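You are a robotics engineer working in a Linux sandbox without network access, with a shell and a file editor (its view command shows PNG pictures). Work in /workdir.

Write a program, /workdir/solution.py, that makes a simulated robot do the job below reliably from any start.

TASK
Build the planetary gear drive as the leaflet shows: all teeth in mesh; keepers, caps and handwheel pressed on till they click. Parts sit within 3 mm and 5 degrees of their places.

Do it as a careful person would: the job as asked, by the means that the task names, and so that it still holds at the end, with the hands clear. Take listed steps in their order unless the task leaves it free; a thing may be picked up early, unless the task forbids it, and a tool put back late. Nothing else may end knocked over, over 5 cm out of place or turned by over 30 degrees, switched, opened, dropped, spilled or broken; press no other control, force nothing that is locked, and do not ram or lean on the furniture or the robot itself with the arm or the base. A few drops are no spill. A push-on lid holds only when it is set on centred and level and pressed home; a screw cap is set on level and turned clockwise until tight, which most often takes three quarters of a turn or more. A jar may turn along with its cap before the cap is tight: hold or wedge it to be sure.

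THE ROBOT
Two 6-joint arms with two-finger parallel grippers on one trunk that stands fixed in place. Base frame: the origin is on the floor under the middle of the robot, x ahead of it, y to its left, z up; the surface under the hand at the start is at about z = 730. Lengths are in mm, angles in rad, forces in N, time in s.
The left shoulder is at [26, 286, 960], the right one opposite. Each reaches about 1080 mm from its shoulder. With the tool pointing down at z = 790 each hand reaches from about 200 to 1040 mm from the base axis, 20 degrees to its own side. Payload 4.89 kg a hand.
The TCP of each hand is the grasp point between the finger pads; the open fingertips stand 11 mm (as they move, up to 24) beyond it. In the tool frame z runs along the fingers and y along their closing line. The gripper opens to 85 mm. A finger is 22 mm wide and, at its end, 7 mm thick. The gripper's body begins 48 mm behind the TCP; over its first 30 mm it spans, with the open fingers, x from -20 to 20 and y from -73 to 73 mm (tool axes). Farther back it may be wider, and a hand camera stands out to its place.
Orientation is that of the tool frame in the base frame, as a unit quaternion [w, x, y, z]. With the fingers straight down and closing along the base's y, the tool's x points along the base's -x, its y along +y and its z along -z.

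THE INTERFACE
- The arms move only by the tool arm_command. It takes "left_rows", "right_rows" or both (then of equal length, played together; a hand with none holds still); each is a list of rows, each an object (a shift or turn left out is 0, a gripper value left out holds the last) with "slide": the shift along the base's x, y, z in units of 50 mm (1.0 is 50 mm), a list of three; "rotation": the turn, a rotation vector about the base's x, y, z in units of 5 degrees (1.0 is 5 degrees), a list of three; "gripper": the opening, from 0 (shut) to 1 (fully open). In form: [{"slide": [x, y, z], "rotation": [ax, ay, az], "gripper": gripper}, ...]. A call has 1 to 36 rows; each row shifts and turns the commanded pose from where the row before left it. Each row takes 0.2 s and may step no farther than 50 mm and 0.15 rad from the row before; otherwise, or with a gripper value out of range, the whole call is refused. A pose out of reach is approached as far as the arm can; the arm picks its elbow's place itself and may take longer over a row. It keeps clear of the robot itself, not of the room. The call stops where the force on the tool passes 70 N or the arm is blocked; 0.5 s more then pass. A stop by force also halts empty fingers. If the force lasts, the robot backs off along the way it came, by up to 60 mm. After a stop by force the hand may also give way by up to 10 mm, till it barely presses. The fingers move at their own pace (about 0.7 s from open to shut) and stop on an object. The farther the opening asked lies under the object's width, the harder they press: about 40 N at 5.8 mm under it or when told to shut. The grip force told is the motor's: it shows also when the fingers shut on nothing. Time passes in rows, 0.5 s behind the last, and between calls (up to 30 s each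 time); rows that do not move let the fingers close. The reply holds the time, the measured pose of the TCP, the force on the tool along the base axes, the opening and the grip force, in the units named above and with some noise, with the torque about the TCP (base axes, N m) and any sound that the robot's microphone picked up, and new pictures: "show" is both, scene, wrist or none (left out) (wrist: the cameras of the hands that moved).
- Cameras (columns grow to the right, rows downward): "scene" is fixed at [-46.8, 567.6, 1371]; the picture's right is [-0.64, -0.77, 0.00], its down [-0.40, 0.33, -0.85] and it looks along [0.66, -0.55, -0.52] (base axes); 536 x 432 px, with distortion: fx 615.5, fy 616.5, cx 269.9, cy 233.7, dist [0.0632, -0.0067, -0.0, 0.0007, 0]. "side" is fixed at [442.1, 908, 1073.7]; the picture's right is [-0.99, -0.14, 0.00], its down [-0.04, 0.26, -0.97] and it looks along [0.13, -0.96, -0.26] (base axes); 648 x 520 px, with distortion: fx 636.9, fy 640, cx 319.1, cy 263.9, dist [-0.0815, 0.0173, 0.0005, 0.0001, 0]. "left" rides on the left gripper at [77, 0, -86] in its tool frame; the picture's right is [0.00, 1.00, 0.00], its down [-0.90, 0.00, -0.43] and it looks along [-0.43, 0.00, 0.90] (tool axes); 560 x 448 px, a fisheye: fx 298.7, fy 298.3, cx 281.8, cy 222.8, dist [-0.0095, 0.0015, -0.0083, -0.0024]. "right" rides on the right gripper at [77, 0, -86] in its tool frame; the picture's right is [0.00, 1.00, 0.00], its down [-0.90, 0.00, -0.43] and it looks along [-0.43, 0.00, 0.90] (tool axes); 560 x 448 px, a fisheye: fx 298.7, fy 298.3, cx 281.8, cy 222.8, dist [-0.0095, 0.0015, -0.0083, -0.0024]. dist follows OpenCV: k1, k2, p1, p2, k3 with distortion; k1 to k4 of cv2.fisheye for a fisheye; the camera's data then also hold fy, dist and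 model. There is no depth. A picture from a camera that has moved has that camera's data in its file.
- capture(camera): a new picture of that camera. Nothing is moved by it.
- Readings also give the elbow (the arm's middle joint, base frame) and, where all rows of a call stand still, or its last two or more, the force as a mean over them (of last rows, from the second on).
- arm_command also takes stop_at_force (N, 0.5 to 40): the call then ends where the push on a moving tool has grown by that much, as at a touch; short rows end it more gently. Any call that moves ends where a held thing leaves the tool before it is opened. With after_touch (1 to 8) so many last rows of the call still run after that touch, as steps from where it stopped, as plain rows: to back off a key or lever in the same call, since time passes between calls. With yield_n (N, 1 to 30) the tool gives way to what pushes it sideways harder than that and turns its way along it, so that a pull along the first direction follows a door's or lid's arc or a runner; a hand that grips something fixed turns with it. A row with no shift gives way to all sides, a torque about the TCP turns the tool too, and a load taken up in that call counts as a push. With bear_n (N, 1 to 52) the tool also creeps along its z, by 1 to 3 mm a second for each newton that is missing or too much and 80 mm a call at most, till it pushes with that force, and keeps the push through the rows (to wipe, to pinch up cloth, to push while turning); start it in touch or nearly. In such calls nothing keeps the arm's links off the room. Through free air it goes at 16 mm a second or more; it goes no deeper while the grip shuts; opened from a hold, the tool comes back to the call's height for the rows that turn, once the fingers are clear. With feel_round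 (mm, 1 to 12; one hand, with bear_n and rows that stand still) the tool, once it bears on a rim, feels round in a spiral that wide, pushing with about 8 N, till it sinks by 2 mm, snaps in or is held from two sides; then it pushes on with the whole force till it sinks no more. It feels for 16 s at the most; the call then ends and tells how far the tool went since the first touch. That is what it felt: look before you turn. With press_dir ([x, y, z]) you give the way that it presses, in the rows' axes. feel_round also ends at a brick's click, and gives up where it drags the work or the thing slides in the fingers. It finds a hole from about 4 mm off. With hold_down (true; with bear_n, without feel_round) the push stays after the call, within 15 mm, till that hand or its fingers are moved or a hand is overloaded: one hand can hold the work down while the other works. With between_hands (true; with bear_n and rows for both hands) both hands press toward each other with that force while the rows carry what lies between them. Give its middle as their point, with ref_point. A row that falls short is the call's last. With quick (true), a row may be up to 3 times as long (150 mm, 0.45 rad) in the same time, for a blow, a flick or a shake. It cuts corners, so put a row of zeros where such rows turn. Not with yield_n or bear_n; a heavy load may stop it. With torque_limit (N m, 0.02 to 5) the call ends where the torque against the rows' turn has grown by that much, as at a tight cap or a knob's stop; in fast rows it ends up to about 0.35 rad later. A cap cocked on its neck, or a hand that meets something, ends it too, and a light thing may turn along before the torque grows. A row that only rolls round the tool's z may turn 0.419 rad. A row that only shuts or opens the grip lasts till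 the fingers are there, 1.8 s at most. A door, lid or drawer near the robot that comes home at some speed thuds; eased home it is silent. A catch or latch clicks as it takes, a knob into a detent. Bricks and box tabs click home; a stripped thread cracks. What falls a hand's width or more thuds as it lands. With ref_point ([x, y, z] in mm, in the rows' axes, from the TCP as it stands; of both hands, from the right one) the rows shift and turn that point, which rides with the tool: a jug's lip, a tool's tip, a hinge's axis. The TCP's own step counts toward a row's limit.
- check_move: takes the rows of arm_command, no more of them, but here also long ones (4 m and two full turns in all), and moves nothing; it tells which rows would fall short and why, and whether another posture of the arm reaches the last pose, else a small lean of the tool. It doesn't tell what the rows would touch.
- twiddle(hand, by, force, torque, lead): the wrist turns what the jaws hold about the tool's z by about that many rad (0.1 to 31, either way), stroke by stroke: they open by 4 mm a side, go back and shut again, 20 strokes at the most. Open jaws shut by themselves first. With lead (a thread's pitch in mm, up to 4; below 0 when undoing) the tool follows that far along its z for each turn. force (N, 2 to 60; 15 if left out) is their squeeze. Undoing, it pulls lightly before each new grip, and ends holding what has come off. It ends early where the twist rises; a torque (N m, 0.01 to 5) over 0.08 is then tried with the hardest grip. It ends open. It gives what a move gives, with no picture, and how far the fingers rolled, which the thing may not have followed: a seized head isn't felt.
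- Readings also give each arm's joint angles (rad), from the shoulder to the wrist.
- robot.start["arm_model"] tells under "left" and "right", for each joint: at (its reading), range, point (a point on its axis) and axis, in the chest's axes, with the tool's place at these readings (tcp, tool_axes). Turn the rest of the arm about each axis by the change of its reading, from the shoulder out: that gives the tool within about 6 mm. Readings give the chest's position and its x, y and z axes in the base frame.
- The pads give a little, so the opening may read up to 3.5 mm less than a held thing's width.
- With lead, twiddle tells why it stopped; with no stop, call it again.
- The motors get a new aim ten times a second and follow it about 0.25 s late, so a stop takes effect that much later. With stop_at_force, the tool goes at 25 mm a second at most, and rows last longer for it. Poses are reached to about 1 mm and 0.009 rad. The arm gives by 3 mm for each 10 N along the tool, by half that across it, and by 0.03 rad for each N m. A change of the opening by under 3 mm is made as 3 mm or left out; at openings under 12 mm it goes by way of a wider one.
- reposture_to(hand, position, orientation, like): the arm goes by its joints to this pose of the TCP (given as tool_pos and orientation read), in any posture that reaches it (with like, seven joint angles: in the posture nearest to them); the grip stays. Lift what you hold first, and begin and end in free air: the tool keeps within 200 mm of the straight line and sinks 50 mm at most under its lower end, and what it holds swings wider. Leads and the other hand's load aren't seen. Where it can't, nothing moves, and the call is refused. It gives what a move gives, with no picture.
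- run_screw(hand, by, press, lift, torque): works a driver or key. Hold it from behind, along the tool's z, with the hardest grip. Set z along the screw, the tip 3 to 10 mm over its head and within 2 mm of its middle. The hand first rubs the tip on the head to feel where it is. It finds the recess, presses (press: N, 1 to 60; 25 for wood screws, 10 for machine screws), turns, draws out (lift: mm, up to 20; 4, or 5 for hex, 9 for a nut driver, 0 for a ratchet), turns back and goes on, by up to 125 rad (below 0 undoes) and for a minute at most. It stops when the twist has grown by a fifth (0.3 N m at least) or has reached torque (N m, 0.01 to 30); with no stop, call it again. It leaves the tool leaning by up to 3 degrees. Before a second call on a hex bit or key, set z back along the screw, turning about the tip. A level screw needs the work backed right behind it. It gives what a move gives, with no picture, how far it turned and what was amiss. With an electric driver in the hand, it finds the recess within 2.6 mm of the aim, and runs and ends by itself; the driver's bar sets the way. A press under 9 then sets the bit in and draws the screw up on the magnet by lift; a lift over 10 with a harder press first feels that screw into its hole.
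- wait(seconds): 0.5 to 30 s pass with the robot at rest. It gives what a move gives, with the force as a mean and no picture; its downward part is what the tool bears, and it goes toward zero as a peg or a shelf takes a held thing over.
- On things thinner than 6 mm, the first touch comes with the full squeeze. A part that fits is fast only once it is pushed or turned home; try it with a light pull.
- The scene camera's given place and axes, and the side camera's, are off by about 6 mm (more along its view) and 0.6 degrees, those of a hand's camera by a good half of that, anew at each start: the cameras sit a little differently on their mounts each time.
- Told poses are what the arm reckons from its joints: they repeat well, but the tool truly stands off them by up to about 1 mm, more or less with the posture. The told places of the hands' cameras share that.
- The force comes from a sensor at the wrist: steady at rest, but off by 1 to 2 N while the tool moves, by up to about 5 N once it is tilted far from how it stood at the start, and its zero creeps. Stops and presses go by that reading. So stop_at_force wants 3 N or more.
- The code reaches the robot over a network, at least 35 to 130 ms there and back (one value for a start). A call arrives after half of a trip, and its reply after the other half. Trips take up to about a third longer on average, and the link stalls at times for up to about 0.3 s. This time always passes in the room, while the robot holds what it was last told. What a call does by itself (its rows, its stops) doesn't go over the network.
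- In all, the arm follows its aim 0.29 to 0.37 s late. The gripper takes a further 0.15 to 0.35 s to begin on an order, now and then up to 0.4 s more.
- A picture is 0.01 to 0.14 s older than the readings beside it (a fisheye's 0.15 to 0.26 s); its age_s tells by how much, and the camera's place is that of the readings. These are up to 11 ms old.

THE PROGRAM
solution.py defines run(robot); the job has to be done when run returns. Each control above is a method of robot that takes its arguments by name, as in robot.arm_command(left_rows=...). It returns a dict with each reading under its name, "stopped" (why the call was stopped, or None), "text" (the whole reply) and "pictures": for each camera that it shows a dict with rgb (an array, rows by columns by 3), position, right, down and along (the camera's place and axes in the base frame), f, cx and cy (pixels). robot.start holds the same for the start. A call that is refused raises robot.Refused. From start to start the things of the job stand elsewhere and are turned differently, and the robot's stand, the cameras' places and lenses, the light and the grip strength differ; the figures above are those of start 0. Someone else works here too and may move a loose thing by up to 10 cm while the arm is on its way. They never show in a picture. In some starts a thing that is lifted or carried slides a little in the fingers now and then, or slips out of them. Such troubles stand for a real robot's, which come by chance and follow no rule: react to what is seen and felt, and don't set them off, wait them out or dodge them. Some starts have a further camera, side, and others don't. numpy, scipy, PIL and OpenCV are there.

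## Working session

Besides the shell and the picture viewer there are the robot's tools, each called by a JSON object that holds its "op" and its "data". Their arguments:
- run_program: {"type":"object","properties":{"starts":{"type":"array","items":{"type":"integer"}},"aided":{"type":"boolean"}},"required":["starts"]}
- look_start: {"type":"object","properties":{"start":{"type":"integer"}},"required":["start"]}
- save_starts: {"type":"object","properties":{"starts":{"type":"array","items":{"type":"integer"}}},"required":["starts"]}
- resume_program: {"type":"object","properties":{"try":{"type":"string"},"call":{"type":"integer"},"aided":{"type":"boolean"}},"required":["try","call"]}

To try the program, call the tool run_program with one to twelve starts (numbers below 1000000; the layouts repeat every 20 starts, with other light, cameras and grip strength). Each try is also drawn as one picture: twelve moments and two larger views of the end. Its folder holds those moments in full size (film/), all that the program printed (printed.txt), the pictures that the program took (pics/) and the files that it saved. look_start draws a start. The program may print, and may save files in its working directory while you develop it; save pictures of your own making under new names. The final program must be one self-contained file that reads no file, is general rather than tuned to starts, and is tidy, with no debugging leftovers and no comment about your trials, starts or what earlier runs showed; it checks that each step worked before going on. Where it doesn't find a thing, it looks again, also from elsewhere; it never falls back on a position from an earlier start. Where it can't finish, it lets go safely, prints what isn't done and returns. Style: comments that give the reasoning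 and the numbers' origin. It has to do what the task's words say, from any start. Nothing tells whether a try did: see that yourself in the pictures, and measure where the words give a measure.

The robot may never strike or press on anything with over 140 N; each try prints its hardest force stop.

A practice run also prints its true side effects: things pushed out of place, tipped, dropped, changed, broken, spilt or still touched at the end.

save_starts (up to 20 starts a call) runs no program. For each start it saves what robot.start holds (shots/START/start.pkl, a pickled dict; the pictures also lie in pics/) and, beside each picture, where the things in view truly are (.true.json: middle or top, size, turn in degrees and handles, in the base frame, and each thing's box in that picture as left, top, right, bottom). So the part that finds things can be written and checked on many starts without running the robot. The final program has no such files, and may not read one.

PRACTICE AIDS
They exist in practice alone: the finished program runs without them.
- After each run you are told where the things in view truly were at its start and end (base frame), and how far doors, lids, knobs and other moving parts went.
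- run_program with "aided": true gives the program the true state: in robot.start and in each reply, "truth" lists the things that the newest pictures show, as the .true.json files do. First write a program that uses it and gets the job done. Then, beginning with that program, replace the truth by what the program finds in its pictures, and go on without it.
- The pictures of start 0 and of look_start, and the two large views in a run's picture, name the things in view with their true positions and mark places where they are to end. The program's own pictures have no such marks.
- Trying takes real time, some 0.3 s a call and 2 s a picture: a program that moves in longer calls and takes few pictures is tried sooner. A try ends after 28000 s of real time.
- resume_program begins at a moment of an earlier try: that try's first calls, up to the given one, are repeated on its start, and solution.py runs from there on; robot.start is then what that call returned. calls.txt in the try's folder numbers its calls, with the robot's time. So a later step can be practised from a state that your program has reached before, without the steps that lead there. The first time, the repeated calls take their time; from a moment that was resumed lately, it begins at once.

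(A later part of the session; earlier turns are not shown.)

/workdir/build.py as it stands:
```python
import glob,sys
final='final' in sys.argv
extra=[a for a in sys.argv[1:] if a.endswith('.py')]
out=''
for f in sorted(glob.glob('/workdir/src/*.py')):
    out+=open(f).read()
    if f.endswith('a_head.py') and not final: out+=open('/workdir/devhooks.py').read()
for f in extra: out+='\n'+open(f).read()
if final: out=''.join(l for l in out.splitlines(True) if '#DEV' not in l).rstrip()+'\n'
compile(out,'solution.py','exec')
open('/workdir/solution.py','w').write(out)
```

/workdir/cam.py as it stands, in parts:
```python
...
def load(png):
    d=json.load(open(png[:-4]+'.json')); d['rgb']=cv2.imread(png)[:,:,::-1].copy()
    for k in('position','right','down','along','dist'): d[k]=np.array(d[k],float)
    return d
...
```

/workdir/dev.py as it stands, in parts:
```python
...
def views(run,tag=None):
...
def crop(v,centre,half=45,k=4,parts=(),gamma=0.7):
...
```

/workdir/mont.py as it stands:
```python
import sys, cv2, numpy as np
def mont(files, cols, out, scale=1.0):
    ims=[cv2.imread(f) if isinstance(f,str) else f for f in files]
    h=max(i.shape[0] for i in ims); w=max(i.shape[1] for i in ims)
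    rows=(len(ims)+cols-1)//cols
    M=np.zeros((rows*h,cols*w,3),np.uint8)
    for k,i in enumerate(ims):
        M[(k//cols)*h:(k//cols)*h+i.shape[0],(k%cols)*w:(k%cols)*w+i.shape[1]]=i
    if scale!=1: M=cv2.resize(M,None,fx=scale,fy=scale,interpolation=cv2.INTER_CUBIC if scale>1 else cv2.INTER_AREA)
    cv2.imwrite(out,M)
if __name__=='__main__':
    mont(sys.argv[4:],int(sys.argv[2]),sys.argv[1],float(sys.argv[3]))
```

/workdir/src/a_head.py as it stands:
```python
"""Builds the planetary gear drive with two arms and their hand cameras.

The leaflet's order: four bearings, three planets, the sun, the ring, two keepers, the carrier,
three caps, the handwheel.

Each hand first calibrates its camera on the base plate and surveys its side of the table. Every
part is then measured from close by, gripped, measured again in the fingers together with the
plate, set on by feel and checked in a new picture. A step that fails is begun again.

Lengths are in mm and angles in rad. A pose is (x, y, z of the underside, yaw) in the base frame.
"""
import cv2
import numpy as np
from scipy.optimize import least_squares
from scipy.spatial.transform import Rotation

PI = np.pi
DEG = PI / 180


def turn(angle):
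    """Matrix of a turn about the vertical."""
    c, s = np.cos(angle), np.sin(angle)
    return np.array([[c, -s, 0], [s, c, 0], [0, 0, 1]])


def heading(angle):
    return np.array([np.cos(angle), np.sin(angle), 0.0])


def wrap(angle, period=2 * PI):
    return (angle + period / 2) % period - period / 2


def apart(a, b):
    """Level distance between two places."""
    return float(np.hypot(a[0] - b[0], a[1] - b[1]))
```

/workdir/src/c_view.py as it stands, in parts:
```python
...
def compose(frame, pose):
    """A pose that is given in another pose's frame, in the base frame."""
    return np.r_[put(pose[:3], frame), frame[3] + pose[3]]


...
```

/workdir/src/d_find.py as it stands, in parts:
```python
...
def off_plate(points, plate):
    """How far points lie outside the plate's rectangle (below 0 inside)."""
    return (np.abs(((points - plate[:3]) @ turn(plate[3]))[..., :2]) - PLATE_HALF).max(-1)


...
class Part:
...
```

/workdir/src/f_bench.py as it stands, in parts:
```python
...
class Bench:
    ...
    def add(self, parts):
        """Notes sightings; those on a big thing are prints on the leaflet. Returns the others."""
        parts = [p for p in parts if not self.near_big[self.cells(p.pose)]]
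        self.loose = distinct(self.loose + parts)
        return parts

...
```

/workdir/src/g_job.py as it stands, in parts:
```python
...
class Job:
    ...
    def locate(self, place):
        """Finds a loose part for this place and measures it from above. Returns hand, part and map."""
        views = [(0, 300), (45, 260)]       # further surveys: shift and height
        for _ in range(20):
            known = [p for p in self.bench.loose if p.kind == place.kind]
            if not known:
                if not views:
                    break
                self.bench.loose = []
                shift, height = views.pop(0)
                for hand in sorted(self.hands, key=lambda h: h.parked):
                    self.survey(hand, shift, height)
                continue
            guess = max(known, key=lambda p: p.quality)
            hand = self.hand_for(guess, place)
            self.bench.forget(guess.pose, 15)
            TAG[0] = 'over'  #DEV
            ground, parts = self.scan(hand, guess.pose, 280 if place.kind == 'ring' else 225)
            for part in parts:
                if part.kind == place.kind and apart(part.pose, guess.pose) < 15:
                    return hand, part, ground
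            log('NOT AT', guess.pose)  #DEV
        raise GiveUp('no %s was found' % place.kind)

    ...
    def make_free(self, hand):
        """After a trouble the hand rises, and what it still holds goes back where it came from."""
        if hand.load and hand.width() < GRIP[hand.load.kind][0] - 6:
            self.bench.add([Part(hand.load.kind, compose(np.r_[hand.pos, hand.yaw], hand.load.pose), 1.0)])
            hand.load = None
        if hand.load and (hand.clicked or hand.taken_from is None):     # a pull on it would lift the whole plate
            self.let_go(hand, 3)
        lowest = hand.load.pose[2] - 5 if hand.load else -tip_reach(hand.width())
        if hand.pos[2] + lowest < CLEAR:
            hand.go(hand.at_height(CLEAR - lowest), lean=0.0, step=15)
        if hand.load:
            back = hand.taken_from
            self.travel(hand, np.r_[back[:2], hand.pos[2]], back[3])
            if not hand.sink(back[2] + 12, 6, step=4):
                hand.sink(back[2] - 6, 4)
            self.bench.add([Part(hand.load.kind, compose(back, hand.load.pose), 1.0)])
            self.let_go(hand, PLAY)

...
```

View /workdir/runs/013_start17/film.png

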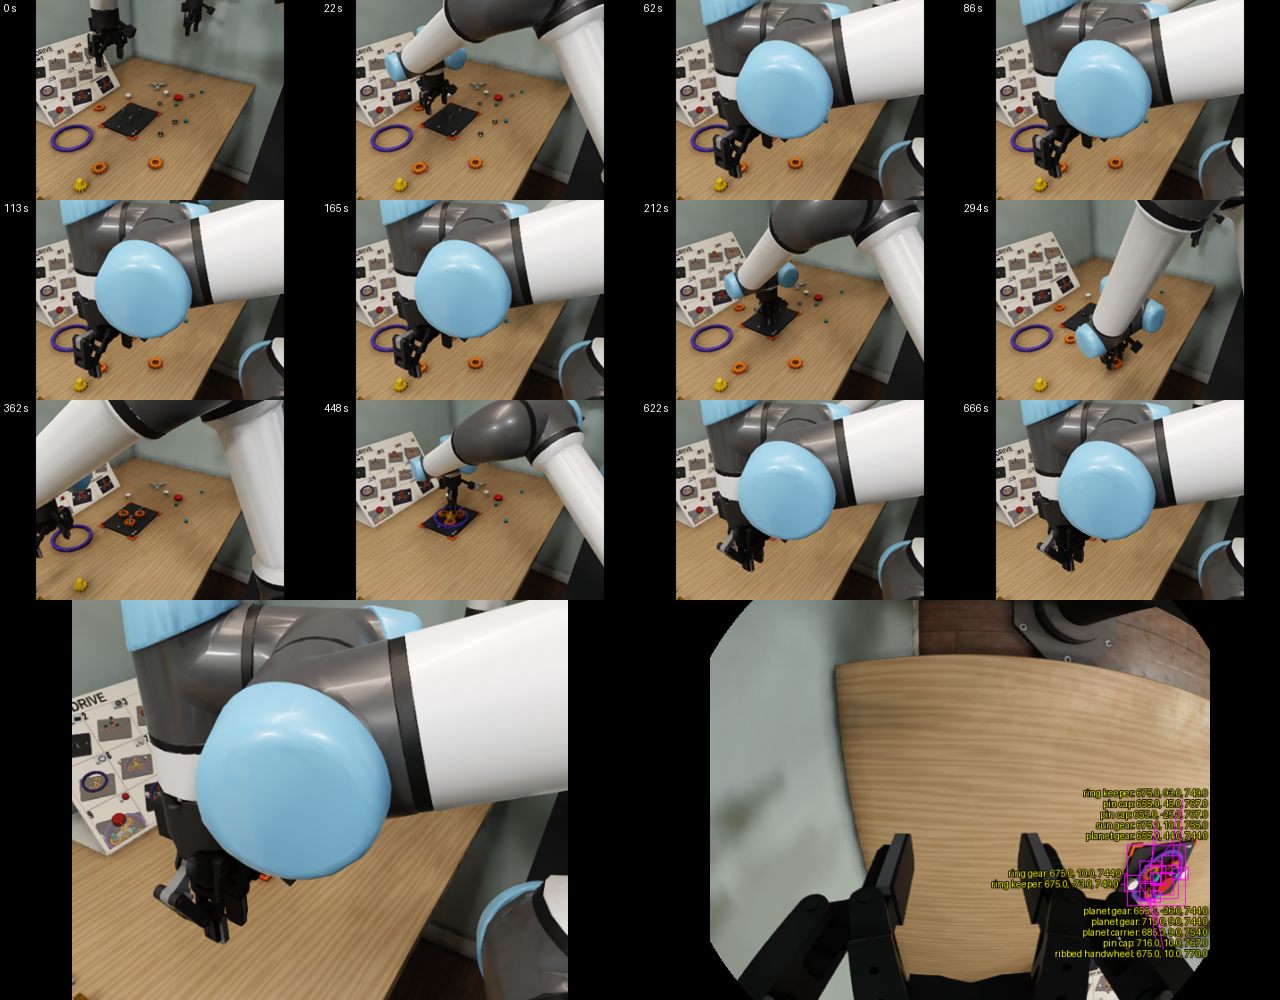

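```bash
cd /workdir && mkdir -p keep && cp -r src keep/src_013 && python3 build.py final && cp solution.py keep/final_013.py && python3 build.py; grep -E "^# hover planet" runs/013_start17/trace.txt | cut -c1-80; cat > t_slip.py <<'EOF'
import glob,re
for f in sorted(glob.glob('/workdir/runs/01*/trace.txt')):
    L=open(f).read().splitlines()
    for i,l in enumerate(L):
        if 'left the tool' in l and not l.startswith('#'):
            k=[x for x in L[:i] if x.startswith('# hover')][-1]; kind=k.split()[2]
            print(f.split('/')[-2],k[8:55],'|',re.sub(r' F\[.*?\] M\[.*?\]','',l)[:110])
            print('      then',[x[8:50] for x in L[i:] if x.startswith('# hover '+kind)][:3])
EOF
python3 t_slip.py
```

```text
# hover planet [598.52 289.59 730.    -0.24] near-over [-0.15  0.12  0.    0.01]
# hover planet [451.85 177.91 730.    -0.19] near-over [-0.49  0.    0.    0.  ]
# hover planet [849.46  18.35 730.    -0.12] near-over [0.27 0.05 0.   0.  ] 0.6
# hover planet [661.39 158.98 730.     0.16] near-over [0.07 0.19 0.   0.  ] 0.6
011_start3 bearing [ 492.18 -117.75  730.      0.  ] near- | 87 t158 r n3  pos[ 492.3  -117.7   808.09] yaw0 w12.7 g0 stopped in row 3 (right hand): the held thing left th
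      then ['bearing [ 489.76 -118.81  730.      0.  ] ', 'bearing [613.89 174.02 730.     0.  ] near', 'bearing [638.6  232.56 730.     0.  ] near']
011_start3 wheel [ 800.71 -212.15  730.      0.  ] near-ov | 370 t646 r n9  pos[ 723.1  -114.4   805.99] yaw0 w34.1 g0 stopped in row 4 (right hand): the held thing left t
      then ['wheel [ 813.48 -200.64  730.      0.  ] ne', 'wheel [ 812.73 -202.7   730.      0.  ] ne', 'wheel [ 811.9  -202.44  730.      0.  ] ne']
011_start6 keeper [625.08 -72.64 738.     0.  ] near-over  | 299 t564 r n2  pos[625.2  -73.1  819.93] yaw0 w14.8 g0 stopped in row 2 (right hand): the held thing left the 
      then ['keeper [624.7  -71.78 738.     0.  ] near-', 'keeper [623.54 -72.16 738.     0.  ] near-', 'keeper [625.4  -72.73 738.     0.  ] near-']
011_start6 keeper [625.4  -72.73 738.     0.  ] near-over  | 359 t673 r n2  pos[624.6  -72.7  820.33] yaw0 w14.0 g0 stopped in row 2 (right hand): the held thing left the 
      then ['keeper [626.37 -73.8  738.     0.  ] near-', 'keeper [626.24 -73.76 738.     0.  ] near-']
012_start11 cap [519.7    0.55 730.     0.  ] near-over [ 0 | 296 t550 l n5  pos[572.4    4.3  815.07] yaw-1 w2.4 g0 heard: pop | stopped in row 4 (left hand): the held thi
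      then ['cap [ 561.96 -233.53  730.      0.  ] near', 'cap [ 745.56 -384.91  730.      0.  ] near', 'cap [637.83  44.07 738.     0.  ] near-ove']
012_start6 wheel [ 624.21 -432.6   730.      0.08] near-ov | 351 t671 r n13  pos[625.3  -80.6  805.43] yaw5 w34.0 g0 stopped in row 10 (right hand): the held thing left th
      then ['wheel [ 625.1  -165.07  730.      0.15] ne', 'wheel [ 623.97 -164.79  730.      0.14] ne', 'wheel [ 623.65 -164.22  730.      0.14] ne']
013_start17 planet [598.52 289.59 730.    -0.24] near-over  | 142 t273 l n9  pos[691.2   69.4  807.19] yaw4 w38.8 g0 stopped in row 7 (left hand): the held thing left the t
      then ['planet [451.85 177.91 730.    -0.19] near-', 'planet [849.46  18.35 730.    -0.12] near-', 'planet [661.39 158.98 730.     0.16] near-']
```

```bash
cd /workdir && python3 - <<'EOF'
s=open('src/g_job.py').read()
s=s.replace('''            self.bench.add([Part(hand.load.kind, compose(np.r_[hand.pos, hand.yaw], hand.load.pose), 1.0)])
            hand.load = None
''','''            # The loss is felt half a second late, so the part lies up to 100 mm back along the way.
            here = np.r_[hand.pos, hand.yaw]
            way = 0 * here if hand.taken_from is None else hand.taken_from - here
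            fell = here + way * 100 / max(np.linalg.norm(way[:2]), 100)
            self.bench.add([Part(hand.load.kind, compose(fell, hand.load.pose), 1.0)])
            hand.load = None
''')
s=s.replace("guess = max(known, key=lambda p: p.quality)","guess = max(known, key=lambda p: (off_plate(p.pose[:3], self.plate) < 0, p.quality))")
open('src/g_job.py','w').write(s)
EOF
python3 build.py
```

```text
(no output)
```

{"op": "run_program", "data": {"starts": [18,19,20,21,22,23,24,26,27,28,30,35]}}

```text
start 18: the program ran to its end; ended at 806 s after 406 calls; force stops 0; side effects: none; picture: runs/014_start18/film.png
truly, at the start (base frame, mm): ball bearing middle [374.0, -18.0, 735.0], turned -47.0 degrees; ball bearing middle [486.0, -231.0, 735.0], turned 107.0 degrees; ball bearing middle [529.0, -183.0, 735.0], turned 86.0 degrees; ball bearing middle [706.0, -195.0, 735.0], turned -130.0 degrees; planet gear middle [299.0, 57.0, 736.0], turned -147.0 degrees; planet gear middle [461.0, 130.0, 736.0], turned -73.0 degrees; planet gear middle [706.0, -57.0, 736.0], turned -155.0 degrees; sun gear middle [651.0, 101.0, 747.0], turned -80.0 degrees; ring gear middle [674.0, 222.0, 736.0], turned -95.0 degrees; planet carrier middle [710.0, -319.0, 735.0], turned -157.0 degrees; pin cap middle [505.0, -353.0, 736.0], turned 173.0 degrees; pin cap middle [537.0, -407.0, 736.0], turned -138.0 degrees; pin cap middle [668.0, -415.0, 736.0], turned 59.0 degrees; ribbed handwheel middle [597.0, -231.0, 738.0], turned -142.0 degrees; ring keeper middle [575.0, -455.0, 740.0], turned -158.0 degrees; ring keeper middle [366.0, -126.0, 740.0], turned -126.0 degrees
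truly, at the end (base frame, mm): ball bearing middle [616.0, -40.0, 743.0], turned -169.0 degrees; ball bearing middle [555.0, -75.0, 743.0], turned -161.0 degrees; ball bearing middle [576.0, -40.0, 743.0], turned 119.0 degrees; ball bearing middle [555.0, -5.0, 743.0], turned -139.0 degrees; planet gear middle [555.0, -76.0, 744.0], turned -120.0 degrees; planet gear middle [556.0, -5.0, 744.0], turned -96.0 degrees; planet gear middle [616.0, -40.0, 744.0], turned -145.0 degrees; sun gear middle [576.0, -40.0, 755.0], turned -91.0 degrees; ring gear middle [576.0, -40.0, 744.0], turned -120.0 degrees; planet carrier middle [571.0, -48.0, 754.0], turned 150.0 degrees; pin cap middle [616.0, -40.0, 767.0], turned 173.0 degrees; pin cap middle [555.0, -5.0, 767.0], turned -138.0 degrees; pin cap middle [555.0, -75.0, 767.0], turned 59.0 degrees; ribbed handwheel middle [576.0, -40.0, 770.0], turned -138.0 degrees; ring keeper middle [576.0, -123.0, 749.0], turned -158.0 degrees; ring keeper middle [575.0, 43.0, 749.0], turned -127.0 degrees
Step 1: the bearing is no longer where it was seen.
Step 2: the right arm: stopped in row 6 (right hand): the held thing left the tool; the commanded pose is now the measured one.
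Step 2: the bearing stuck 4 mm above its seat.
Step 2: the bearing stuck 4 mm above its seat.
Step 2: the right arm: stopped in row 4 (right hand): the held thing left the tool; the commanded pose is now the measured one.
The drive is built.

start 19: the program ran to its end; ended at 616 s after 342 calls; force stops 0; side effects: none; picture: runs/014_start19/film.png
truly, at the start (base frame, mm): ball bearing middle [320.0, -299.0, 735.0], turned 49.0 degrees; ball bearing middle [719.0, -105.0, 735.0], turned -159.0 degrees; ball bearing middle [548.0, -361.0, 735.0], turned -131.0 degrees; ball bearing middle [585.0, -221.0, 735.0], turned 49.0 degrees; planet gear middle [513.0, 343.0, 736.0], turned -37.0 degrees; planet gear middle [307.0, 86.0, 736.0], turned -37.0 degrees; planet gear middle [398.0, -55.0, 736.0], turned -40.0 degrees; sun gear middle [469.0, 213.0, 747.0], turned 47.0 degrees; ring gear middle [703.0, 208.0, 736.0], turned -83.0 degrees; planet carrier middle [727.0, -319.0, 735.0], turned 64.0 degrees; pin cap middle [714.0, -205.0, 736.0], turned 92.0 degrees; pin cap middle [683.0, 12.0, 736.0], turned 167.0 degrees; pin cap middle [491.0, -182.0, 736.0], turned 111.0 degrees; ribbed handwheel middle [542.0, -298.0, 738.0], turned 174.0 degrees; ring keeper middle [752.0, -40.0, 740.0], turned -102.0 degrees; ring keeper middle [458.0, -270.0, 740.0], turned 133.0 degrees
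truly, at the end (base frame, mm): ball bearing middle [616.0, -40.0, 743.0], turned 50.0 degrees; ball bearing middle [556.0, -75.0, 743.0], turned -147.0 degrees; ball bearing middle [576.0, -40.0, 743.0], turned -130.0 degrees; ball bearing middle [555.0, -5.0, 743.0], turned 38.0 degrees; planet gear middle [617.0, -40.0, 744.0], turned -48.0 degrees; planet gear middle [556.0, -76.0, 744.0], turned -24.0 degrees; planet gear middle [556.0, -6.0, 744.0], turned -73.0 degrees; sun gear middle [576.0, -40.0, 755.0], turned 61.0 degrees; ring gear middle [576.0, -40.0, 744.0], turned -112.0 degrees; planet carrier middle [571.0, -32.0, 754.0], turned 30.0 degrees; pin cap middle [555.0, -75.0, 767.0], turned 92.0 degrees; pin cap middle [616.0, -40.0, 767.0], turned 167.0 degrees; pin cap middle [555.0, -5.0, 767.0], turned 71.0 degrees; ribbed handwheel middle [576.0, -40.0, 770.0], turned 179.0 degrees; ring keeper middle [575.0, 43.0, 749.0], turned -102.0 degrees; ring keeper middle [576.0, -123.0, 749.0], turned 133.0 degrees
Step 4: the bearing is no longer where it was seen.
The drive is built.

start 20: the program ran to its end; ended at 646 s after 342 calls; force stops 0; side effects: none; picture: runs/014_start20/film.png
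truly, at the start (base frame, mm): ball bearing middle [614.0, 181.0, 735.0], turned 120.0 degrees; ball bearing middle [763.0, -56.0, 735.0], turned -80.0 degrees; ball bearing middle [479.0, 104.0, 735.0], turned -42.0 degrees; ball bearing middle [447.0, -228.0, 735.0], turned -120.0 degrees; planet gear middle [589.0, -167.0, 736.0], turned 30.0 degrees; planet gear middle [793.0, 72.0, 736.0], turned 77.0 degrees; planet gear middle [716.0, 351.0, 736.0], turned 88.0 degrees; sun gear middle [503.0, 266.0, 747.0], turned 26.0 degrees; ring gear middle [743.0, 214.0, 736.0], turned -100.0 degrees; planet carrier middle [719.0, -325.0, 735.0], turned -110.0 degrees; pin cap middle [515.0, 40.0, 736.0], turned -169.0 degrees; pin cap middle [473.0, 13.0, 736.0], turned -160.0 degrees; pin cap middle [766.0, -233.0, 736.0], turned 82.0 degrees; ribbed handwheel middle [752.0, -167.0, 738.0], turned -95.0 degrees; ring keeper middle [620.0, -332.0, 740.0], turned -124.0 degrees; ring keeper middle [815.0, -216.0, 740.0], turned 174.0 degrees
truly, at the end (base frame, mm): ball bearing middle [605.0, 46.0, 743.0], turned 110.0 degrees; ball bearing middle [605.0, -25.0, 743.0], turned -70.0 degrees; ball bearing middle [626.0, 11.0, 743.0], turned -40.0 degrees; ball bearing middle [666.0, 10.0, 743.0], turned -121.0 degrees; planet gear middle [606.0, 46.0, 744.0], turned -1.0 degrees; planet gear middle [606.0, -24.0, 744.0], turned 96.0 degrees; planet gear middle [667.0, 11.0, 744.0], turned 95.0 degrees; sun gear middle [626.0, 11.0, 755.0], turned 31.0 degrees; ring gear middle [627.0, 10.0, 744.0], turned -129.0 degrees; planet carrier middle [636.0, 11.0, 754.0], turned -90.0 degrees; pin cap middle [605.0, -25.0, 767.0], turned -170.0 degrees; pin cap middle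 [605.0, 46.0, 767.0], turned -159.0 degrees; pin cap middle [666.0, 11.0, 767.0], turned 82.0 degrees; ribbed handwheel middle [626.0, 11.0, 770.0], turned -92.0 degrees; ring keeper middle [625.0, 94.0, 749.0], turned -124.0 degrees; ring keeper middle [626.0, -72.0, 749.0], turned 174.0 degrees
The drive is built.

start 21: the program ran to its end; ended at 673 s after 349 calls; force stops 0; side effects: none; picture: runs/014_start21/film.png
truly, at the start (base frame, mm): ball bearing middle [513.0, -186.0, 735.0], turned -128.0 degrees; ball bearing middle [664.0, -240.0, 735.0], turned 57.0 degrees; ball bearing middle [474.0, -284.0, 735.0], turned -63.0 degrees; ball bearing middle [410.0, -217.0, 735.0], turned 85.0 degrees; planet gear middle [294.0, 194.0, 736.0], turned -163.0 degrees; planet gear middle [333.0, 102.0, 736.0], turned 97.0 degrees; planet gear middle [510.0, 167.0, 736.0], turned 71.0 degrees; sun gear middle [656.0, 159.0, 747.0], turned -122.0 degrees; ring gear middle [691.0, 322.0, 736.0], turned -101.0 degrees; planet carrier middle [729.0, -58.0, 735.0], turned 179.0 degrees; pin cap middle [536.0, -269.0, 736.0], turned 118.0 degrees; pin cap middle [803.0, -250.0, 736.0], turned -54.0 degrees; pin cap middle [415.0, 112.0, 736.0], turned -138.0 degrees; ribbed handwheel middle [601.0, -151.0, 738.0], turned -119.0 degrees; ring keeper middle [594.0, -280.0, 740.0], turned 64.0 degrees; ring keeper middle [447.0, -17.0, 740.0], turned -142.0 degrees
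truly, at the end (base frame, mm): ball bearing middle [556.0, -25.0, 743.0], turned -146.0 degrees; ball bearing middle [555.0, 45.0, 743.0], turned 48.0 degrees; ball bearing middle [576.0, 10.0, 743.0], turned -62.0 degrees; ball bearing middle [616.0, 10.0, 743.0], turned 83.0 degrees; planet gear middle [616.0, 9.0, 744.0], turned -168.0 degrees; planet gear middle [556.0, -25.0, 744.0], turned 123.0 degrees; planet gear middle [556.0, 45.0, 744.0], turned 24.0 degrees; sun gear middle [576.0, 10.0, 755.0], turned -120.0 degrees; ring gear middle [577.0, 9.0, 744.0], turned -77.0 degrees; planet carrier middle [571.0, 1.0, 754.0], turned 150.0 degrees; pin cap middle [555.0, 45.0, 767.0], turned 118.0 degrees; pin cap middle [555.0, -25.0, 767.0], turned -63.0 degrees; pin cap middle [616.0, 10.0, 767.0], turned -138.0 degrees; ribbed handwheel middle [576.0, 10.0, 770.0], turned -121.0 degrees; ring keeper middle [575.0, 93.0, 749.0], turned 63.0 degrees; ring keeper middle [576.0, -73.0, 749.0], turned -142.0 degrees
Step 4: the fingers closed to 13 mm on the bearing.
The drive is built.

start 22: the program ran to its end; ended at 674 s after 342 calls; force stops 0; side effects: none; picture: runs/014_start22/film.png
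truly, at the start (base frame, mm): ball bearing middle [781.0, -62.0, 735.0], turned 33.0 degrees; ball bearing middle [772.0, -13.0, 735.0], turned -8.0 degrees; ball bearing middle [604.0, -222.0, 735.0], turned -132.0 degrees; ball bearing middle [636.0, -140.0, 735.0], turned -150.0 degrees; planet gear middle [387.0, 35.0, 736.0], turned -47.0 degrees; planet gear middle [442.0, -135.0, 736.0], turned -80.0 degrees; planet gear middle [575.0, 211.0, 736.0], turned 47.0 degrees; sun gear middle [316.0, 117.0, 747.0], turned 136.0 degrees; ring gear middle [766.0, 225.0, 736.0], turned -90.0 degrees; planet carrier middle [785.0, 91.0, 735.0], turned -6.0 degrees; pin cap middle [469.0, -359.0, 736.0], turned -159.0 degrees; pin cap middle [680.0, -146.0, 736.0], turned 34.0 degrees; pin cap middle [508.0, -230.0, 736.0], turned -72.0 degrees; ribbed handwheel middle [770.0, -167.0, 738.0], turned 171.0 degrees; ring keeper middle [691.0, -189.0, 740.0], turned 69.0 degrees; ring keeper middle [761.0, -241.0, 740.0], turned 93.0 degrees
truly, at the end (base frame, mm): ball bearing middle [605.0, -25.0, 743.0], turned 42.0 degrees; ball bearing middle [605.0, 45.0, 743.0], turned -18.0 degrees; ball bearing middle [666.0, 10.0, 743.0], turned -131.0 degrees; ball bearing middle [626.0, 11.0, 743.0], turned -149.0 degrees; planet gear middle [606.0, 45.0, 744.0], turned -72.0 degrees; planet gear middle [667.0, 10.0, 744.0], turned -72.0 degrees; planet gear middle [606.0, -25.0, 744.0], turned 71.0 degrees; sun gear middle [626.0, 11.0, 755.0], turned 150.0 degrees; ring gear middle [626.0, 10.0, 744.0], turned -112.0 degrees; planet carrier middle [621.0, 19.0, 754.0], turned 30.0 degrees; pin cap middle [605.0, 46.0, 767.0], turned -159.0 degrees; pin cap middle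 [666.0, 10.0, 767.0], turned 34.0 degrees; pin cap middle [605.0, -25.0, 767.0], turned -72.0 degrees; ribbed handwheel middle [626.0, 11.0, 770.0], turned 164.0 degrees; ring keeper middle [626.0, 93.0, 749.0], turned 69.0 degrees; ring keeper middle [626.0, -73.0, 749.0], turned 93.0 degrees
The drive is built.

start 23: the program ran to its end; ended at 650 s after 339 calls; force stops 0; side effects: none; picture: runs/014_start23/film.png
truly, at the start (base frame, mm): ball bearing middle [614.0, 175.0, 735.0], turned -1.0 degrees; ball bearing middle [656.0, -128.0, 735.0], turned -48.0 degrees; ball bearing middle [492.0, -117.0, 735.0], turned 101.0 degrees; ball bearing middle [450.0, -179.0, 735.0], turned -157.0 degrees; planet gear middle [451.0, -36.0, 736.0], turned -47.0 degrees; planet gear middle [504.0, 247.0, 736.0], turned 107.0 degrees; planet gear middle [591.0, 285.0, 736.0], turned 126.0 degrees; sun gear middle [387.0, 89.0, 747.0], turned 99.0 degrees; ring gear middle [732.0, 252.0, 736.0], turned -94.0 degrees; planet carrier middle [787.0, -83.0, 735.0], turned -180.0 degrees; pin cap middle [550.0, -196.0, 736.0], turned 50.0 degrees; pin cap middle [727.0, -229.0, 736.0], turned -17.0 degrees; pin cap middle [706.0, -273.0, 736.0], turned 7.0 degrees; ribbed handwheel middle [802.0, -211.0, 738.0], turned -86.0 degrees; ring keeper middle [452.0, 53.0, 740.0], turned -110.0 degrees; ring keeper middle [639.0, -211.0, 740.0], turned 21.0 degrees
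truly, at the end (base frame, mm): ball bearing middle [606.0, 45.0, 743.0], turned -14.0 degrees; ball bearing middle [666.0, 10.0, 743.0], turned -49.0 degrees; ball bearing middle [626.0, 10.0, 743.0], turned 100.0 degrees; ball bearing middle [606.0, -25.0, 743.0], turned -147.0 degrees; planet gear middle [606.0, -25.0, 744.0], turned -24.0 degrees; planet gear middle [666.0, 11.0, 744.0], turned 95.0 degrees; planet gear middle [606.0, 46.0, 744.0], turned 94.0 degrees; sun gear middle [626.0, 10.0, 755.0], turned 92.0 degrees; ring gear middle [627.0, 10.0, 744.0], turned -121.0 degrees; planet carrier middle [621.0, 1.0, 754.0], turned 150.0 degrees; pin cap middle [605.0, -25.0, 767.0], turned 51.0 degrees; pin cap middle [666.0, 10.0, 767.0], turned -18.0 degrees; pin cap middle [605.0, 45.0, 767.0], turned 7.0 degrees; ribbed handwheel middle [626.0, 10.0, 770.0], turned -92.0 degrees; ring keeper middle [625.0, 93.0, 749.0], turned -110.0 degrees; ring keeper middle [625.0, -73.0, 749.0], turned 22.0 degrees
The drive is built.

start 24: the program ran to its end; ended at 618 s after 338 calls; force stops 0; side effects: none; picture: runs/014_start24/film.png
truly, at the start (base frame, mm): ball bearing middle [447.0, -16.0, 735.0], turned -76.0 degrees; ball bearing middle [553.0, -146.0, 735.0], turned 38.0 degrees; ball bearing middle [699.0, -25.0, 735.0], turned -8.0 degrees; ball bearing middle [570.0, -259.0, 735.0], turned -23.0 degrees; planet gear middle [548.0, 168.0, 736.0], turned 70.0 degrees; planet gear middle [529.0, 266.0, 736.0], turned 119.0 degrees; planet gear middle [739.0, 46.0, 736.0], turned 126.0 degrees; sun gear middle [733.0, 354.0, 747.0], turned -59.0 degrees; ring gear middle [708.0, 220.0, 736.0], turned -94.0 degrees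; planet carrier middle [732.0, -209.0, 735.0], turned 89.0 degrees; pin cap middle [591.0, -311.0, 736.0], turned -120.0 degrees; pin cap middle [686.0, -315.0, 736.0], turned -167.0 degrees; pin cap middle [732.0, -70.0, 736.0], turned -180.0 degrees; ribbed handwheel middle [507.0, -415.0, 738.0], turned -99.0 degrees; ring keeper middle [520.0, -318.0, 740.0], turned 1.0 degrees; ring keeper middle [497.0, -182.0, 740.0], turned 136.0 degrees
truly, at the end (base frame, mm): ball bearing middle [576.0, 10.0, 743.0], turned -79.0 degrees; ball bearing middle [555.0, 45.0, 743.0], turned 29.0 degrees; ball bearing middle [555.0, -25.0, 743.0], turned -1.0 degrees; ball bearing middle [616.0, 10.0, 743.0], turned -21.0 degrees; planet gear middle [555.0, -25.0, 744.0], turned 96.0 degrees; planet gear middle [555.0, 45.0, 744.0], turned 95.0 degrees; planet gear middle [616.0, 11.0, 744.0], turned 120.0 degrees; sun gear middle [576.0, 10.0, 755.0], turned -58.0 degrees; ring gear middle [576.0, 10.0, 744.0], turned -120.0 degrees; planet carrier middle [571.0, 19.0, 754.0], turned 30.0 degrees; pin cap middle [616.0, 10.0, 767.0], turned -120.0 degrees; pin cap middle [555.0, 45.0, 767.0], turned -167.0 degrees; pin cap middle [555.0, -25.0, 767.0], turned 180.0 degrees; ribbed handwheel middle [576.0, 10.0, 770.0], turned -106.0 degrees; ring keeper middle [575.0, 93.0, 749.0], turned 1.0 degrees; ring keeper middle [576.0, -73.0, 749.0], turned 137.0 degrees
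The drive is built.

start 26: the program ran to its end; ended at 691 s after 353 calls; force stops 0; side effects: none; picture: runs/014_start26/film.png
truly, at the start (base frame, mm): ball bearing middle [465.0, -126.0, 735.0], turned 116.0 degrees; ball bearing middle [577.0, -356.0, 735.0], turned -91.0 degrees; ball bearing middle [778.0, -314.0, 735.0], turned 62.0 degrees; ball bearing middle [595.0, -272.0, 735.0], turned 23.0 degrees; planet gear middle [733.0, 353.0, 736.0], turned 67.0 degrees; planet gear middle [649.0, 391.0, 736.0], turned -107.0 degrees; planet gear middle [551.0, 222.0, 736.0], turned -103.0 degrees; sun gear middle [462.0, -64.0, 747.0], turned 145.0 degrees; ring gear middle [766.0, 225.0, 736.0], turned -90.0 degrees; planet carrier middle [691.0, -312.0, 735.0], turned 20.0 degrees; pin cap middle [434.0, 22.0, 736.0], turned 132.0 degrees; pin cap middle [784.0, 16.0, 736.0], turned 124.0 degrees; pin cap middle [735.0, -149.0, 736.0], turned 156.0 degrees; ribbed handwheel middle [624.0, -433.0, 738.0], turned 48.0 degrees; ring keeper middle [492.0, 15.0, 740.0], turned 25.0 degrees; ring keeper middle [762.0, 116.0, 740.0], turned -87.0 degrees
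truly, at the end (base frame, mm): ball bearing middle [625.0, 10.0, 743.0], turned 114.0 degrees; ball bearing middle [605.0, 45.0, 743.0], turned -101.0 degrees; ball bearing middle [605.0, -25.0, 743.0], turned 73.0 degrees; ball bearing middle [666.0, 10.0, 743.0], turned 23.0 degrees; planet gear middle [666.0, 10.0, 744.0], turned 71.0 degrees; planet gear middle [606.0, -26.0, 744.0], turned -96.0 degrees; planet gear middle [605.0, 44.0, 744.0], turned -120.0 degrees; sun gear middle [626.0, 10.0, 755.0], turned 150.0 degrees; ring gear middle [626.0, 9.0, 744.0], turned -111.0 degrees; planet carrier middle [620.0, 19.0, 754.0], turned 31.0 degrees; pin cap middle [666.0, 10.0, 767.0], turned 132.0 degrees; pin cap middle [605.0, -25.0, 767.0], turned 125.0 degrees; pin cap middle [605.0, 45.0, 767.0], turned 156.0 degrees; ribbed handwheel middle [626.0, 10.0, 770.0], turned 42.0 degrees; ring keeper middle [625.0, -73.0, 749.0], turned 26.0 degrees; ring keeper middle [625.0, 93.0, 749.0], turned -87.0 degrees
The drive is built.

start 27: the program ran to its end; ended at 630 s after 330 calls; force stops 0; side effects: none; picture: runs/014_start27/film.png
truly, at the start (base frame, mm): ball bearing middle [367.0, -313.0, 735.0], turned -48.0 degrees; ball bearing middle [687.0, 30.0, 735.0], turned -93.0 degrees; ball bearing middle [413.0, -212.0, 735.0], turned 13.0 degrees; ball bearing middle [608.0, -370.0, 735.0], turned -163.0 degrees; planet gear middle [527.0, 286.0, 736.0], turned -7.0 degrees; planet gear middle [354.0, 254.0, 736.0], turned 161.0 degrees; planet gear middle [362.0, 105.0, 736.0], turned 132.0 degrees; sun gear middle [377.0, 351.0, 747.0], turned -5.0 degrees; ring gear middle [673.0, 277.0, 736.0], turned 32.0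 degrees; planet carrier middle [666.0, -195.0, 735.0], turned -47.0 degrees; pin cap middle [328.0, -240.0, 736.0], turned 82.0 degrees; pin cap middle [556.0, -245.0, 736.0], turned -119.0 degrees; pin cap middle [542.0, -132.0, 736.0], turned -155.0 degrees; ribbed handwheel middle [481.0, -245.0, 738.0], turned -141.0 degrees; ring keeper middle [744.0, 66.0, 740.0], turned 56.0 degrees; ring keeper middle [484.0, -174.0, 740.0], turned -46.0 degrees
truly, at the end (base frame, mm): ball bearing middle [616.0, 10.0, 743.0], turned -48.0 degrees; ball bearing middle [555.0, -25.0, 743.0], turned -84.0 degrees; ball bearing middle [576.0, 10.0, 743.0], turned 12.0 degrees; ball bearing middle [555.0, 45.0, 743.0], turned -172.0 degrees; planet gear middle [617.0, 10.0, 744.0], turned 1.0 degrees; planet gear middle [556.0, 45.0, 744.0], turned 143.0 degrees; planet gear middle [555.0, -25.0, 744.0], turned 168.0 degrees; sun gear middle [576.0, 10.0, 755.0], turned 0.0 degrees; ring gear middle [576.0, 10.0, 744.0], turned 8.0 degrees; planet carrier middle [586.0, 10.0, 754.0], turned -90.0 degrees; pin cap middle [555.0, -25.0, 767.0], turned 81.0 degrees; pin cap middle [555.0, 45.0, 767.0], turned -119.0 degrees; pin cap middle [616.0, 10.0, 767.0], turned -155.0 degrees; ribbed handwheel middle [576.0, 10.0, 770.0], turned -137.0 degrees; ring keeper middle [575.0, -73.0, 749.0], turned 56.0 degrees; ring keeper middle [575.0, 93.0, 749.0], turned -46.0 degrees
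The drive is built.

start 28: the program ran to its end; ended at 685 s after 370 calls; force stops 0; side effects: none; picture: runs/014_start28/film.png
truly, at the start (base frame, mm): ball bearing middle [505.0, -298.0, 735.0], turned 115.0 degrees; ball bearing middle [875.0, -226.0, 735.0], turned -148.0 degrees; ball bearing middle [802.0, -152.0, 735.0], turned 151.0 degrees; ball bearing middle [829.0, -250.0, 735.0], turned -51.0 degrees; planet gear middle [621.0, 213.0, 736.0], turned 78.0 degrees; planet gear middle [673.0, 351.0, 736.0], turned -135.0 degrees; planet gear middle [581.0, 93.0, 736.0], turned 39.0 degrees; sun gear middle [894.0, 65.0, 747.0], turned -90.0 degrees; ring gear middle [842.0, 282.0, 736.0], turned 80.0 degrees; planet carrier middle [623.0, -206.0, 735.0], turned 179.0 degrees; pin cap middle [836.0, 132.0, 736.0], turned -9.0 degrees; pin cap middle [831.0, -334.0, 736.0], turned 170.0 degrees; pin cap middle [548.0, -90.0, 736.0], turned 128.0 degrees; ribbed handwheel middle [704.0, -379.0, 738.0], turned -50.0 degrees; ring keeper middle [745.0, -169.0, 740.0], turned 170.0 degrees; ring keeper middle [571.0, -2.0, 740.0], turned 6.0 degrees
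truly, at the end (base frame, mm): ball bearing middle [726.0, 11.0, 743.0], turned 114.0 degrees; ball bearing middle [705.0, -25.0, 743.0], turned -138.0 degrees; ball bearing middle [705.0, 46.0, 743.0], turned 176.0 degrees; ball bearing middle [766.0, 10.0, 743.0], turned -53.0 degrees; planet gear middle [705.0, -25.0, 744.0], turned 96.0 degrees; planet gear middle [766.0, 10.0, 744.0], turned -145.0 degrees; planet gear middle [705.0, 46.0, 744.0], turned 25.0 degrees; sun gear middle [726.0, 11.0, 755.0], turned -89.0 degrees; ring gear middle [725.0, 10.0, 744.0], turned 51.0 degrees; planet carrier middle [721.0, 2.0, 754.0], turned 150.0 degrees; pin cap middle [705.0, 46.0, 767.0], turned -9.0 degrees; pin cap middle [705.0, -25.0, 767.0], turned 170.0 degrees; pin cap middle [766.0, 10.0, 767.0], turned 127.0 degrees; ribbed handwheel middle [726.0, 11.0, 770.0], turned -47.0 degrees; ring keeper middle [725.0, 93.0, 749.0], turned 169.0 degrees; ring keeper middle [725.0, -73.0, 749.0], turned 6.0 degrees
Step 1: the right arm: stopped in row 4 (right hand): the held thing left the tool; the commanded pose is now the measured one.
Step 3: the fingers closed to 13 mm on the bearing.
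The drive is built.

start 30: the program ran to its end; ended at 650 s after 337 calls; force stops 0; side effects: none; picture: runs/014_start30/film.png
truly, at the start (base frame, mm): ball bearing middle [883.0, -69.0, 735.0], turned -127.0 degrees; ball bearing middle [480.0, -333.0, 735.0], turned -142.0 degrees; ball bearing middle [481.0, -75.0, 735.0], turned 17.0 degrees; ball bearing middle [671.0, -343.0, 735.0], turned 36.0 degrees; planet gear middle [695.0, 235.0, 736.0], turned 146.0 degrees; planet gear middle [595.0, 39.0, 736.0], turned -143.0 degrees; planet gear middle [682.0, 99.0, 736.0], turned -156.0 degrees; sun gear middle [886.0, -147.0, 747.0], turned -158.0 degrees; ring gear middle [866.0, 125.0, 736.0], turned -90.0 degrees; planet carrier middle [824.0, -266.0, 735.0], turned 1.0 degrees; pin cap middle [902.0, -244.0, 736.0], turned 51.0 degrees; pin cap middle [572.0, -498.0, 736.0], turned 77.0 degrees; pin cap middle [631.0, -434.0, 736.0], turned -35.0 degrees; ribbed handwheel middle [761.0, -491.0, 738.0], turned 14.0 degrees; ring keeper middle [752.0, 55.0, 740.0], turned 99.0 degrees; ring keeper middle [923.0, -338.0, 740.0], turned 140.0 degrees
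truly, at the end (base frame, mm): ball bearing middle [705.0, -126.0, 743.0], turned -117.0 degrees; ball bearing middle [725.0, -90.0, 743.0], turned -142.0 degrees; ball bearing middle [705.0, -55.0, 743.0], turned 8.0 degrees; ball bearing middle [766.0, -90.0, 743.0], turned 35.0 degrees; planet gear middle [766.0, -90.0, 744.0], turned 143.0 degrees; planet gear middle [705.0, -126.0, 744.0], turned -120.0 degrees; planet gear middle [705.0, -55.0, 744.0], turned -169.0 degrees; sun gear middle [725.0, -91.0, 755.0], turned -151.0 degrees; ring gear middle [726.0, -91.0, 744.0], turned -112.0 degrees; planet carrier middle [721.0, -82.0, 754.0], turned 30.0 degrees; pin cap middle [766.0, -90.0, 767.0], turned 51.0 degrees; pin cap middle [705.0, -125.0, 767.0], turned 77.0 degrees; pin cap middle [705.0, -55.0, 767.0], turned -34.0 degrees; ribbed handwheel middle [725.0, -91.0, 770.0], turned 12.0 degrees; ring keeper middle [725.0, -7.0, 749.0], turned 100.0 degrees; ring keeper middle [725.0, -173.0, 749.0], turned 140.0 degrees
The drive is built.

start 35: the program ran to its end; ended at 634 s after 335 calls; force stops 0; side effects: none; picture: runs/014_start35/film.png
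truly, at the start (base frame, mm): ball bearing middle [461.0, -162.0, 735.0], turned 43.0 degrees; ball bearing middle [759.0, -95.0, 735.0], turned -138.0 degrees; ball bearing middle [442.0, -337.0, 735.0], turned -46.0 degrees; ball bearing middle [431.0, -43.0, 735.0], turned 130.0 degrees; planet gear middle [374.0, 271.0, 736.0], turned 36.0 degrees; planet gear middle [471.0, 144.0, 736.0], turned 161.0 degrees; planet gear middle [587.0, 149.0, 736.0], turned -31.0 degrees; sun gear middle [710.0, 24.0, 747.0], turned -40.0 degrees; ring gear middle [716.0, 175.0, 736.0], turned -90.0 degrees; planet carrier middle [732.0, -334.0, 735.0], turned -171.0 degrees; pin cap middle [305.0, -16.0, 736.0], turned 146.0 degrees; pin cap middle [442.0, 82.0, 736.0], turned 63.0 degrees; pin cap middle [705.0, -75.0, 736.0], turned -114.0 degrees; ribbed handwheel middle [617.0, -388.0, 738.0], turned 115.0 degrees; ring keeper middle [657.0, -179.0, 740.0], turned -111.0 degrees; ring keeper middle [412.0, 33.0, 740.0], turned -5.0 degrees
truly, at the end (base frame, mm): ball bearing middle [616.0, -40.0, 743.0], turned 42.0 degrees; ball bearing middle [555.0, -75.0, 743.0], turned -128.0 degrees; ball bearing middle [576.0, -40.0, 743.0], turned -46.0 degrees; ball bearing middle [555.0, -5.0, 743.0], turned 120.0 degrees; planet gear middle [556.0, -5.0, 744.0], turned 22.0 degrees; planet gear middle [616.0, -40.0, 744.0], turned 167.0 degrees; planet gear middle [556.0, -75.0, 744.0], turned 0.0 degrees; sun gear middle [575.0, -40.0, 755.0], turned -28.0 degrees; ring gear middle [576.0, -40.0, 744.0], turned -112.0 degrees; planet carrier middle [571.0, -49.0, 754.0], turned 150.0 degrees; pin cap middle [555.0, -75.0, 767.0], turned 145.0 degrees; pin cap middle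 [555.0, -5.0, 767.0], turned 63.0 degrees; pin cap middle [616.0, -40.0, 767.0], turned -114.0 degrees; ribbed handwheel middle [575.0, -40.0, 770.0], turned 119.0 degrees; ring keeper middle [575.0, 43.0, 749.0], turned -60.0 degrees; ring keeper middle [575.0, -123.0, 749.0], turned -6.0 degrees
The drive is built.
```

```bash
cd /workdir && cp -r src keep/src_014 && sed -n '/STEP 1 /,/STEP 2 /p' runs/014_start18/trace.txt | grep -E "^#|view|left the|bear_n" | sed 's/ F\[.*\] M\[[^]]*\]//' | cut -c1-170 | tr '\n' '~' | sed 's/~   view/ v/g' | tr '~' '\n'; python3 t_slip.py | tail -6
```

```text
# STEP 1 after call 88 v 36
# grip bearing 1 [ 542.33 -222.64  756.7     0.  ] merit 5.0 v 37
# hover bearing [ 542.33 -222.64  730.      0.  ] near-over [-0.44  0.34  0.    0.  ] 0.65 v 38
# gripped 22.1 held [ -0.48   0.39 -25.92  -0.  ] moved [0.4  0.48 0.   0.  ] 0.51
# grip bearing 1 [615.78 -40.1  764.7   -0.  ] merit 5.0
98 t192 r n6  pos[615.6  -40.1  808.47] yaw0 w12.2 g0 stopped in row 6 (right hand): the held thing left the tool; the commanded pose is now the measured one
# TROUBLE the right arm: stopped in row 6 (right hand): the held thing left the tool; the commanded pose is now the measured one v 39 v 40
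# after bearing [4.6  0.85 0.   0.  ] 0.14 1.0 v 41
# NOT AT [ 577.73 -132.59  756.19   -0.  ] v 42
# grip bearing 1 [374.   -17.84 756.7    0.  ] merit 5.0 v 43
# hover bearing [374.   -17.84 730.     0.  ] near-over [-0.68  0.17  0.    0.  ] 0.63 v 44
# gripped 22.1 held [ -0.2    0.3  -25.22  -0.  ] moved [0.35 0.7  0.   0.  ] 0.5
# grip bearing 1 [615.78 -40.1  764.7   -0.  ] merit 5.0 v 45
# held [-0.12 -0.05  0.    0.  ] 0.59 0.59 22.1
# aim [616.22 -40.09 763.33  -0.  ] reading-aim [-0.32  0.49 35.34] plate change [0.23 0.29 0.1  0.  ]
# seat gap 4.04 [-0.6  0.5  1.2]
# seat gap 4.04 [-0.5  0.5  1.5] v 46
120 t248 r n5 {'bear_n': 12, 'feel_round': 2.5} pos[616.2  -40.   766.27] yaw-0 w22.1 g29 the right tool went since the first touch: [-0.1, -0.1, -0.9]
# seat gap 4.04 [-0.5  0.9  0.8]
# seat gap 4.14 [-0.2  0.8  2.1]
# seated bearing [-0.02 -0.91  4.14]
# TROUBLE the bearing stuck 4 mm above its seat v 47 v 48
# after bearing [4.62 1.21 0.   0.  ] 0.12 1.0 v 49
# grip bearing 1 [374.07 -18.07 756.7    0.  ] merit 5.0 v 50
# hover bearing [374.07 -18.07 730.     0.  ] near-over [-0.19  0.44  0.    0.  ] 0.63 v 51
# gripped 22.1 held [ -0.18   0.2  -26.31   0.  ] moved [0.3  0.57 0.   0.  ] 0.51
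# grip bearing 1 [615.78 -40.1  764.7   -0.  ] merit 5.0 v 52
# held [-0.13  0.05  0.    0.  ] 0.58 0.58 22.1
# aim [616.05 -40.58 764.34  -0.  ] reading-aim [-0.65  0.08 35.12] plate change [ 0.09 -0.28  0.03 -0.  ]
# seat gap 2.82 [0.6 0.9 1.4]
# seat gap 2.62 [0.4 0.  2. ] v 53
148 t318 r n5 {'bear_n': 12, 'feel_round': 2.5} pos[614.4  -38.3  766.07] yaw-0 w22.1 g30 the right tool went since the first touch: [-1.8, 1.9, -1.1]
# seat gap 3.02 [0.9 0.1 0.7]
# seat gap 3.72 [-0.8 -2.8  1.7]
# seated bearing [-1.55  0.48  3.72]
# TROUBLE the bearing stuck 4 mm above its seat v 54
154 t327 r n8  pos[503.4  -29.1  812.67] yaw-0 w10.9 g0 stopped in row 4 (right hand): the held thing left the tool; the commanded pose is now the measured one
# TROUBLE the right arm: stopped in row 4 (right hand): the held thing left the tool; the commanded pose is now the measured one v 55 v 56
# after bearing [-0.52  0.05  0.    0.  ] 0.58 1.0
# STEP 2 after call 158
014_start18 bearing [ 542.33 -222.64  730.      0.  ] near- | 98 t192 r n6  pos[615.6  -40.1  808.47] yaw0 w12.2 g0 stopped in row 6 (right hand): the held thing left the t
      then ['bearing [374.   -17.84 730.     0.  ] near', 'bearing [374.07 -18.07 730.     0.  ] near', 'bearing [ 706.36 -195.11  730.      0.  ] ']
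014_start18 bearing [374.07 -18.07 730.     0.  ] near-over | 154 t327 r n8  pos[503.4  -29.1  812.67] yaw-0 w10.9 g0 stopped in row 4 (right hand): the held thing left the
      then ['bearing [ 706.36 -195.11  730.      0.  ] ', 'bearing [474.34 -57.04 730.     0.  ] near']
014_start28 bearing [ 505.31 -297.75  730.      0.  ] near- | 72 t140 r n11  pos[ 571.7  -204.4   807.93] yaw0 w12.5 g0 stopped in row 4 (right hand): the held thing left t
      then ['bearing [ 523.44 -271.58  730.      0.  ] ', 'bearing [ 828.99 -249.89  730.      0.  ] ', 'bearing [ 802.67 -152.35  730.      0.  ] ']
```

```bash
cd /workdir && python3 - <<'EOF'
from dev import *
V=views('014_start18')
c=np.array([610,-50,742.])
mont([crop(V[n],c,90,3) for n in (40,41,45,46,48,56)],3,'v/a.png')
EOF
```

```text
(no output)
```

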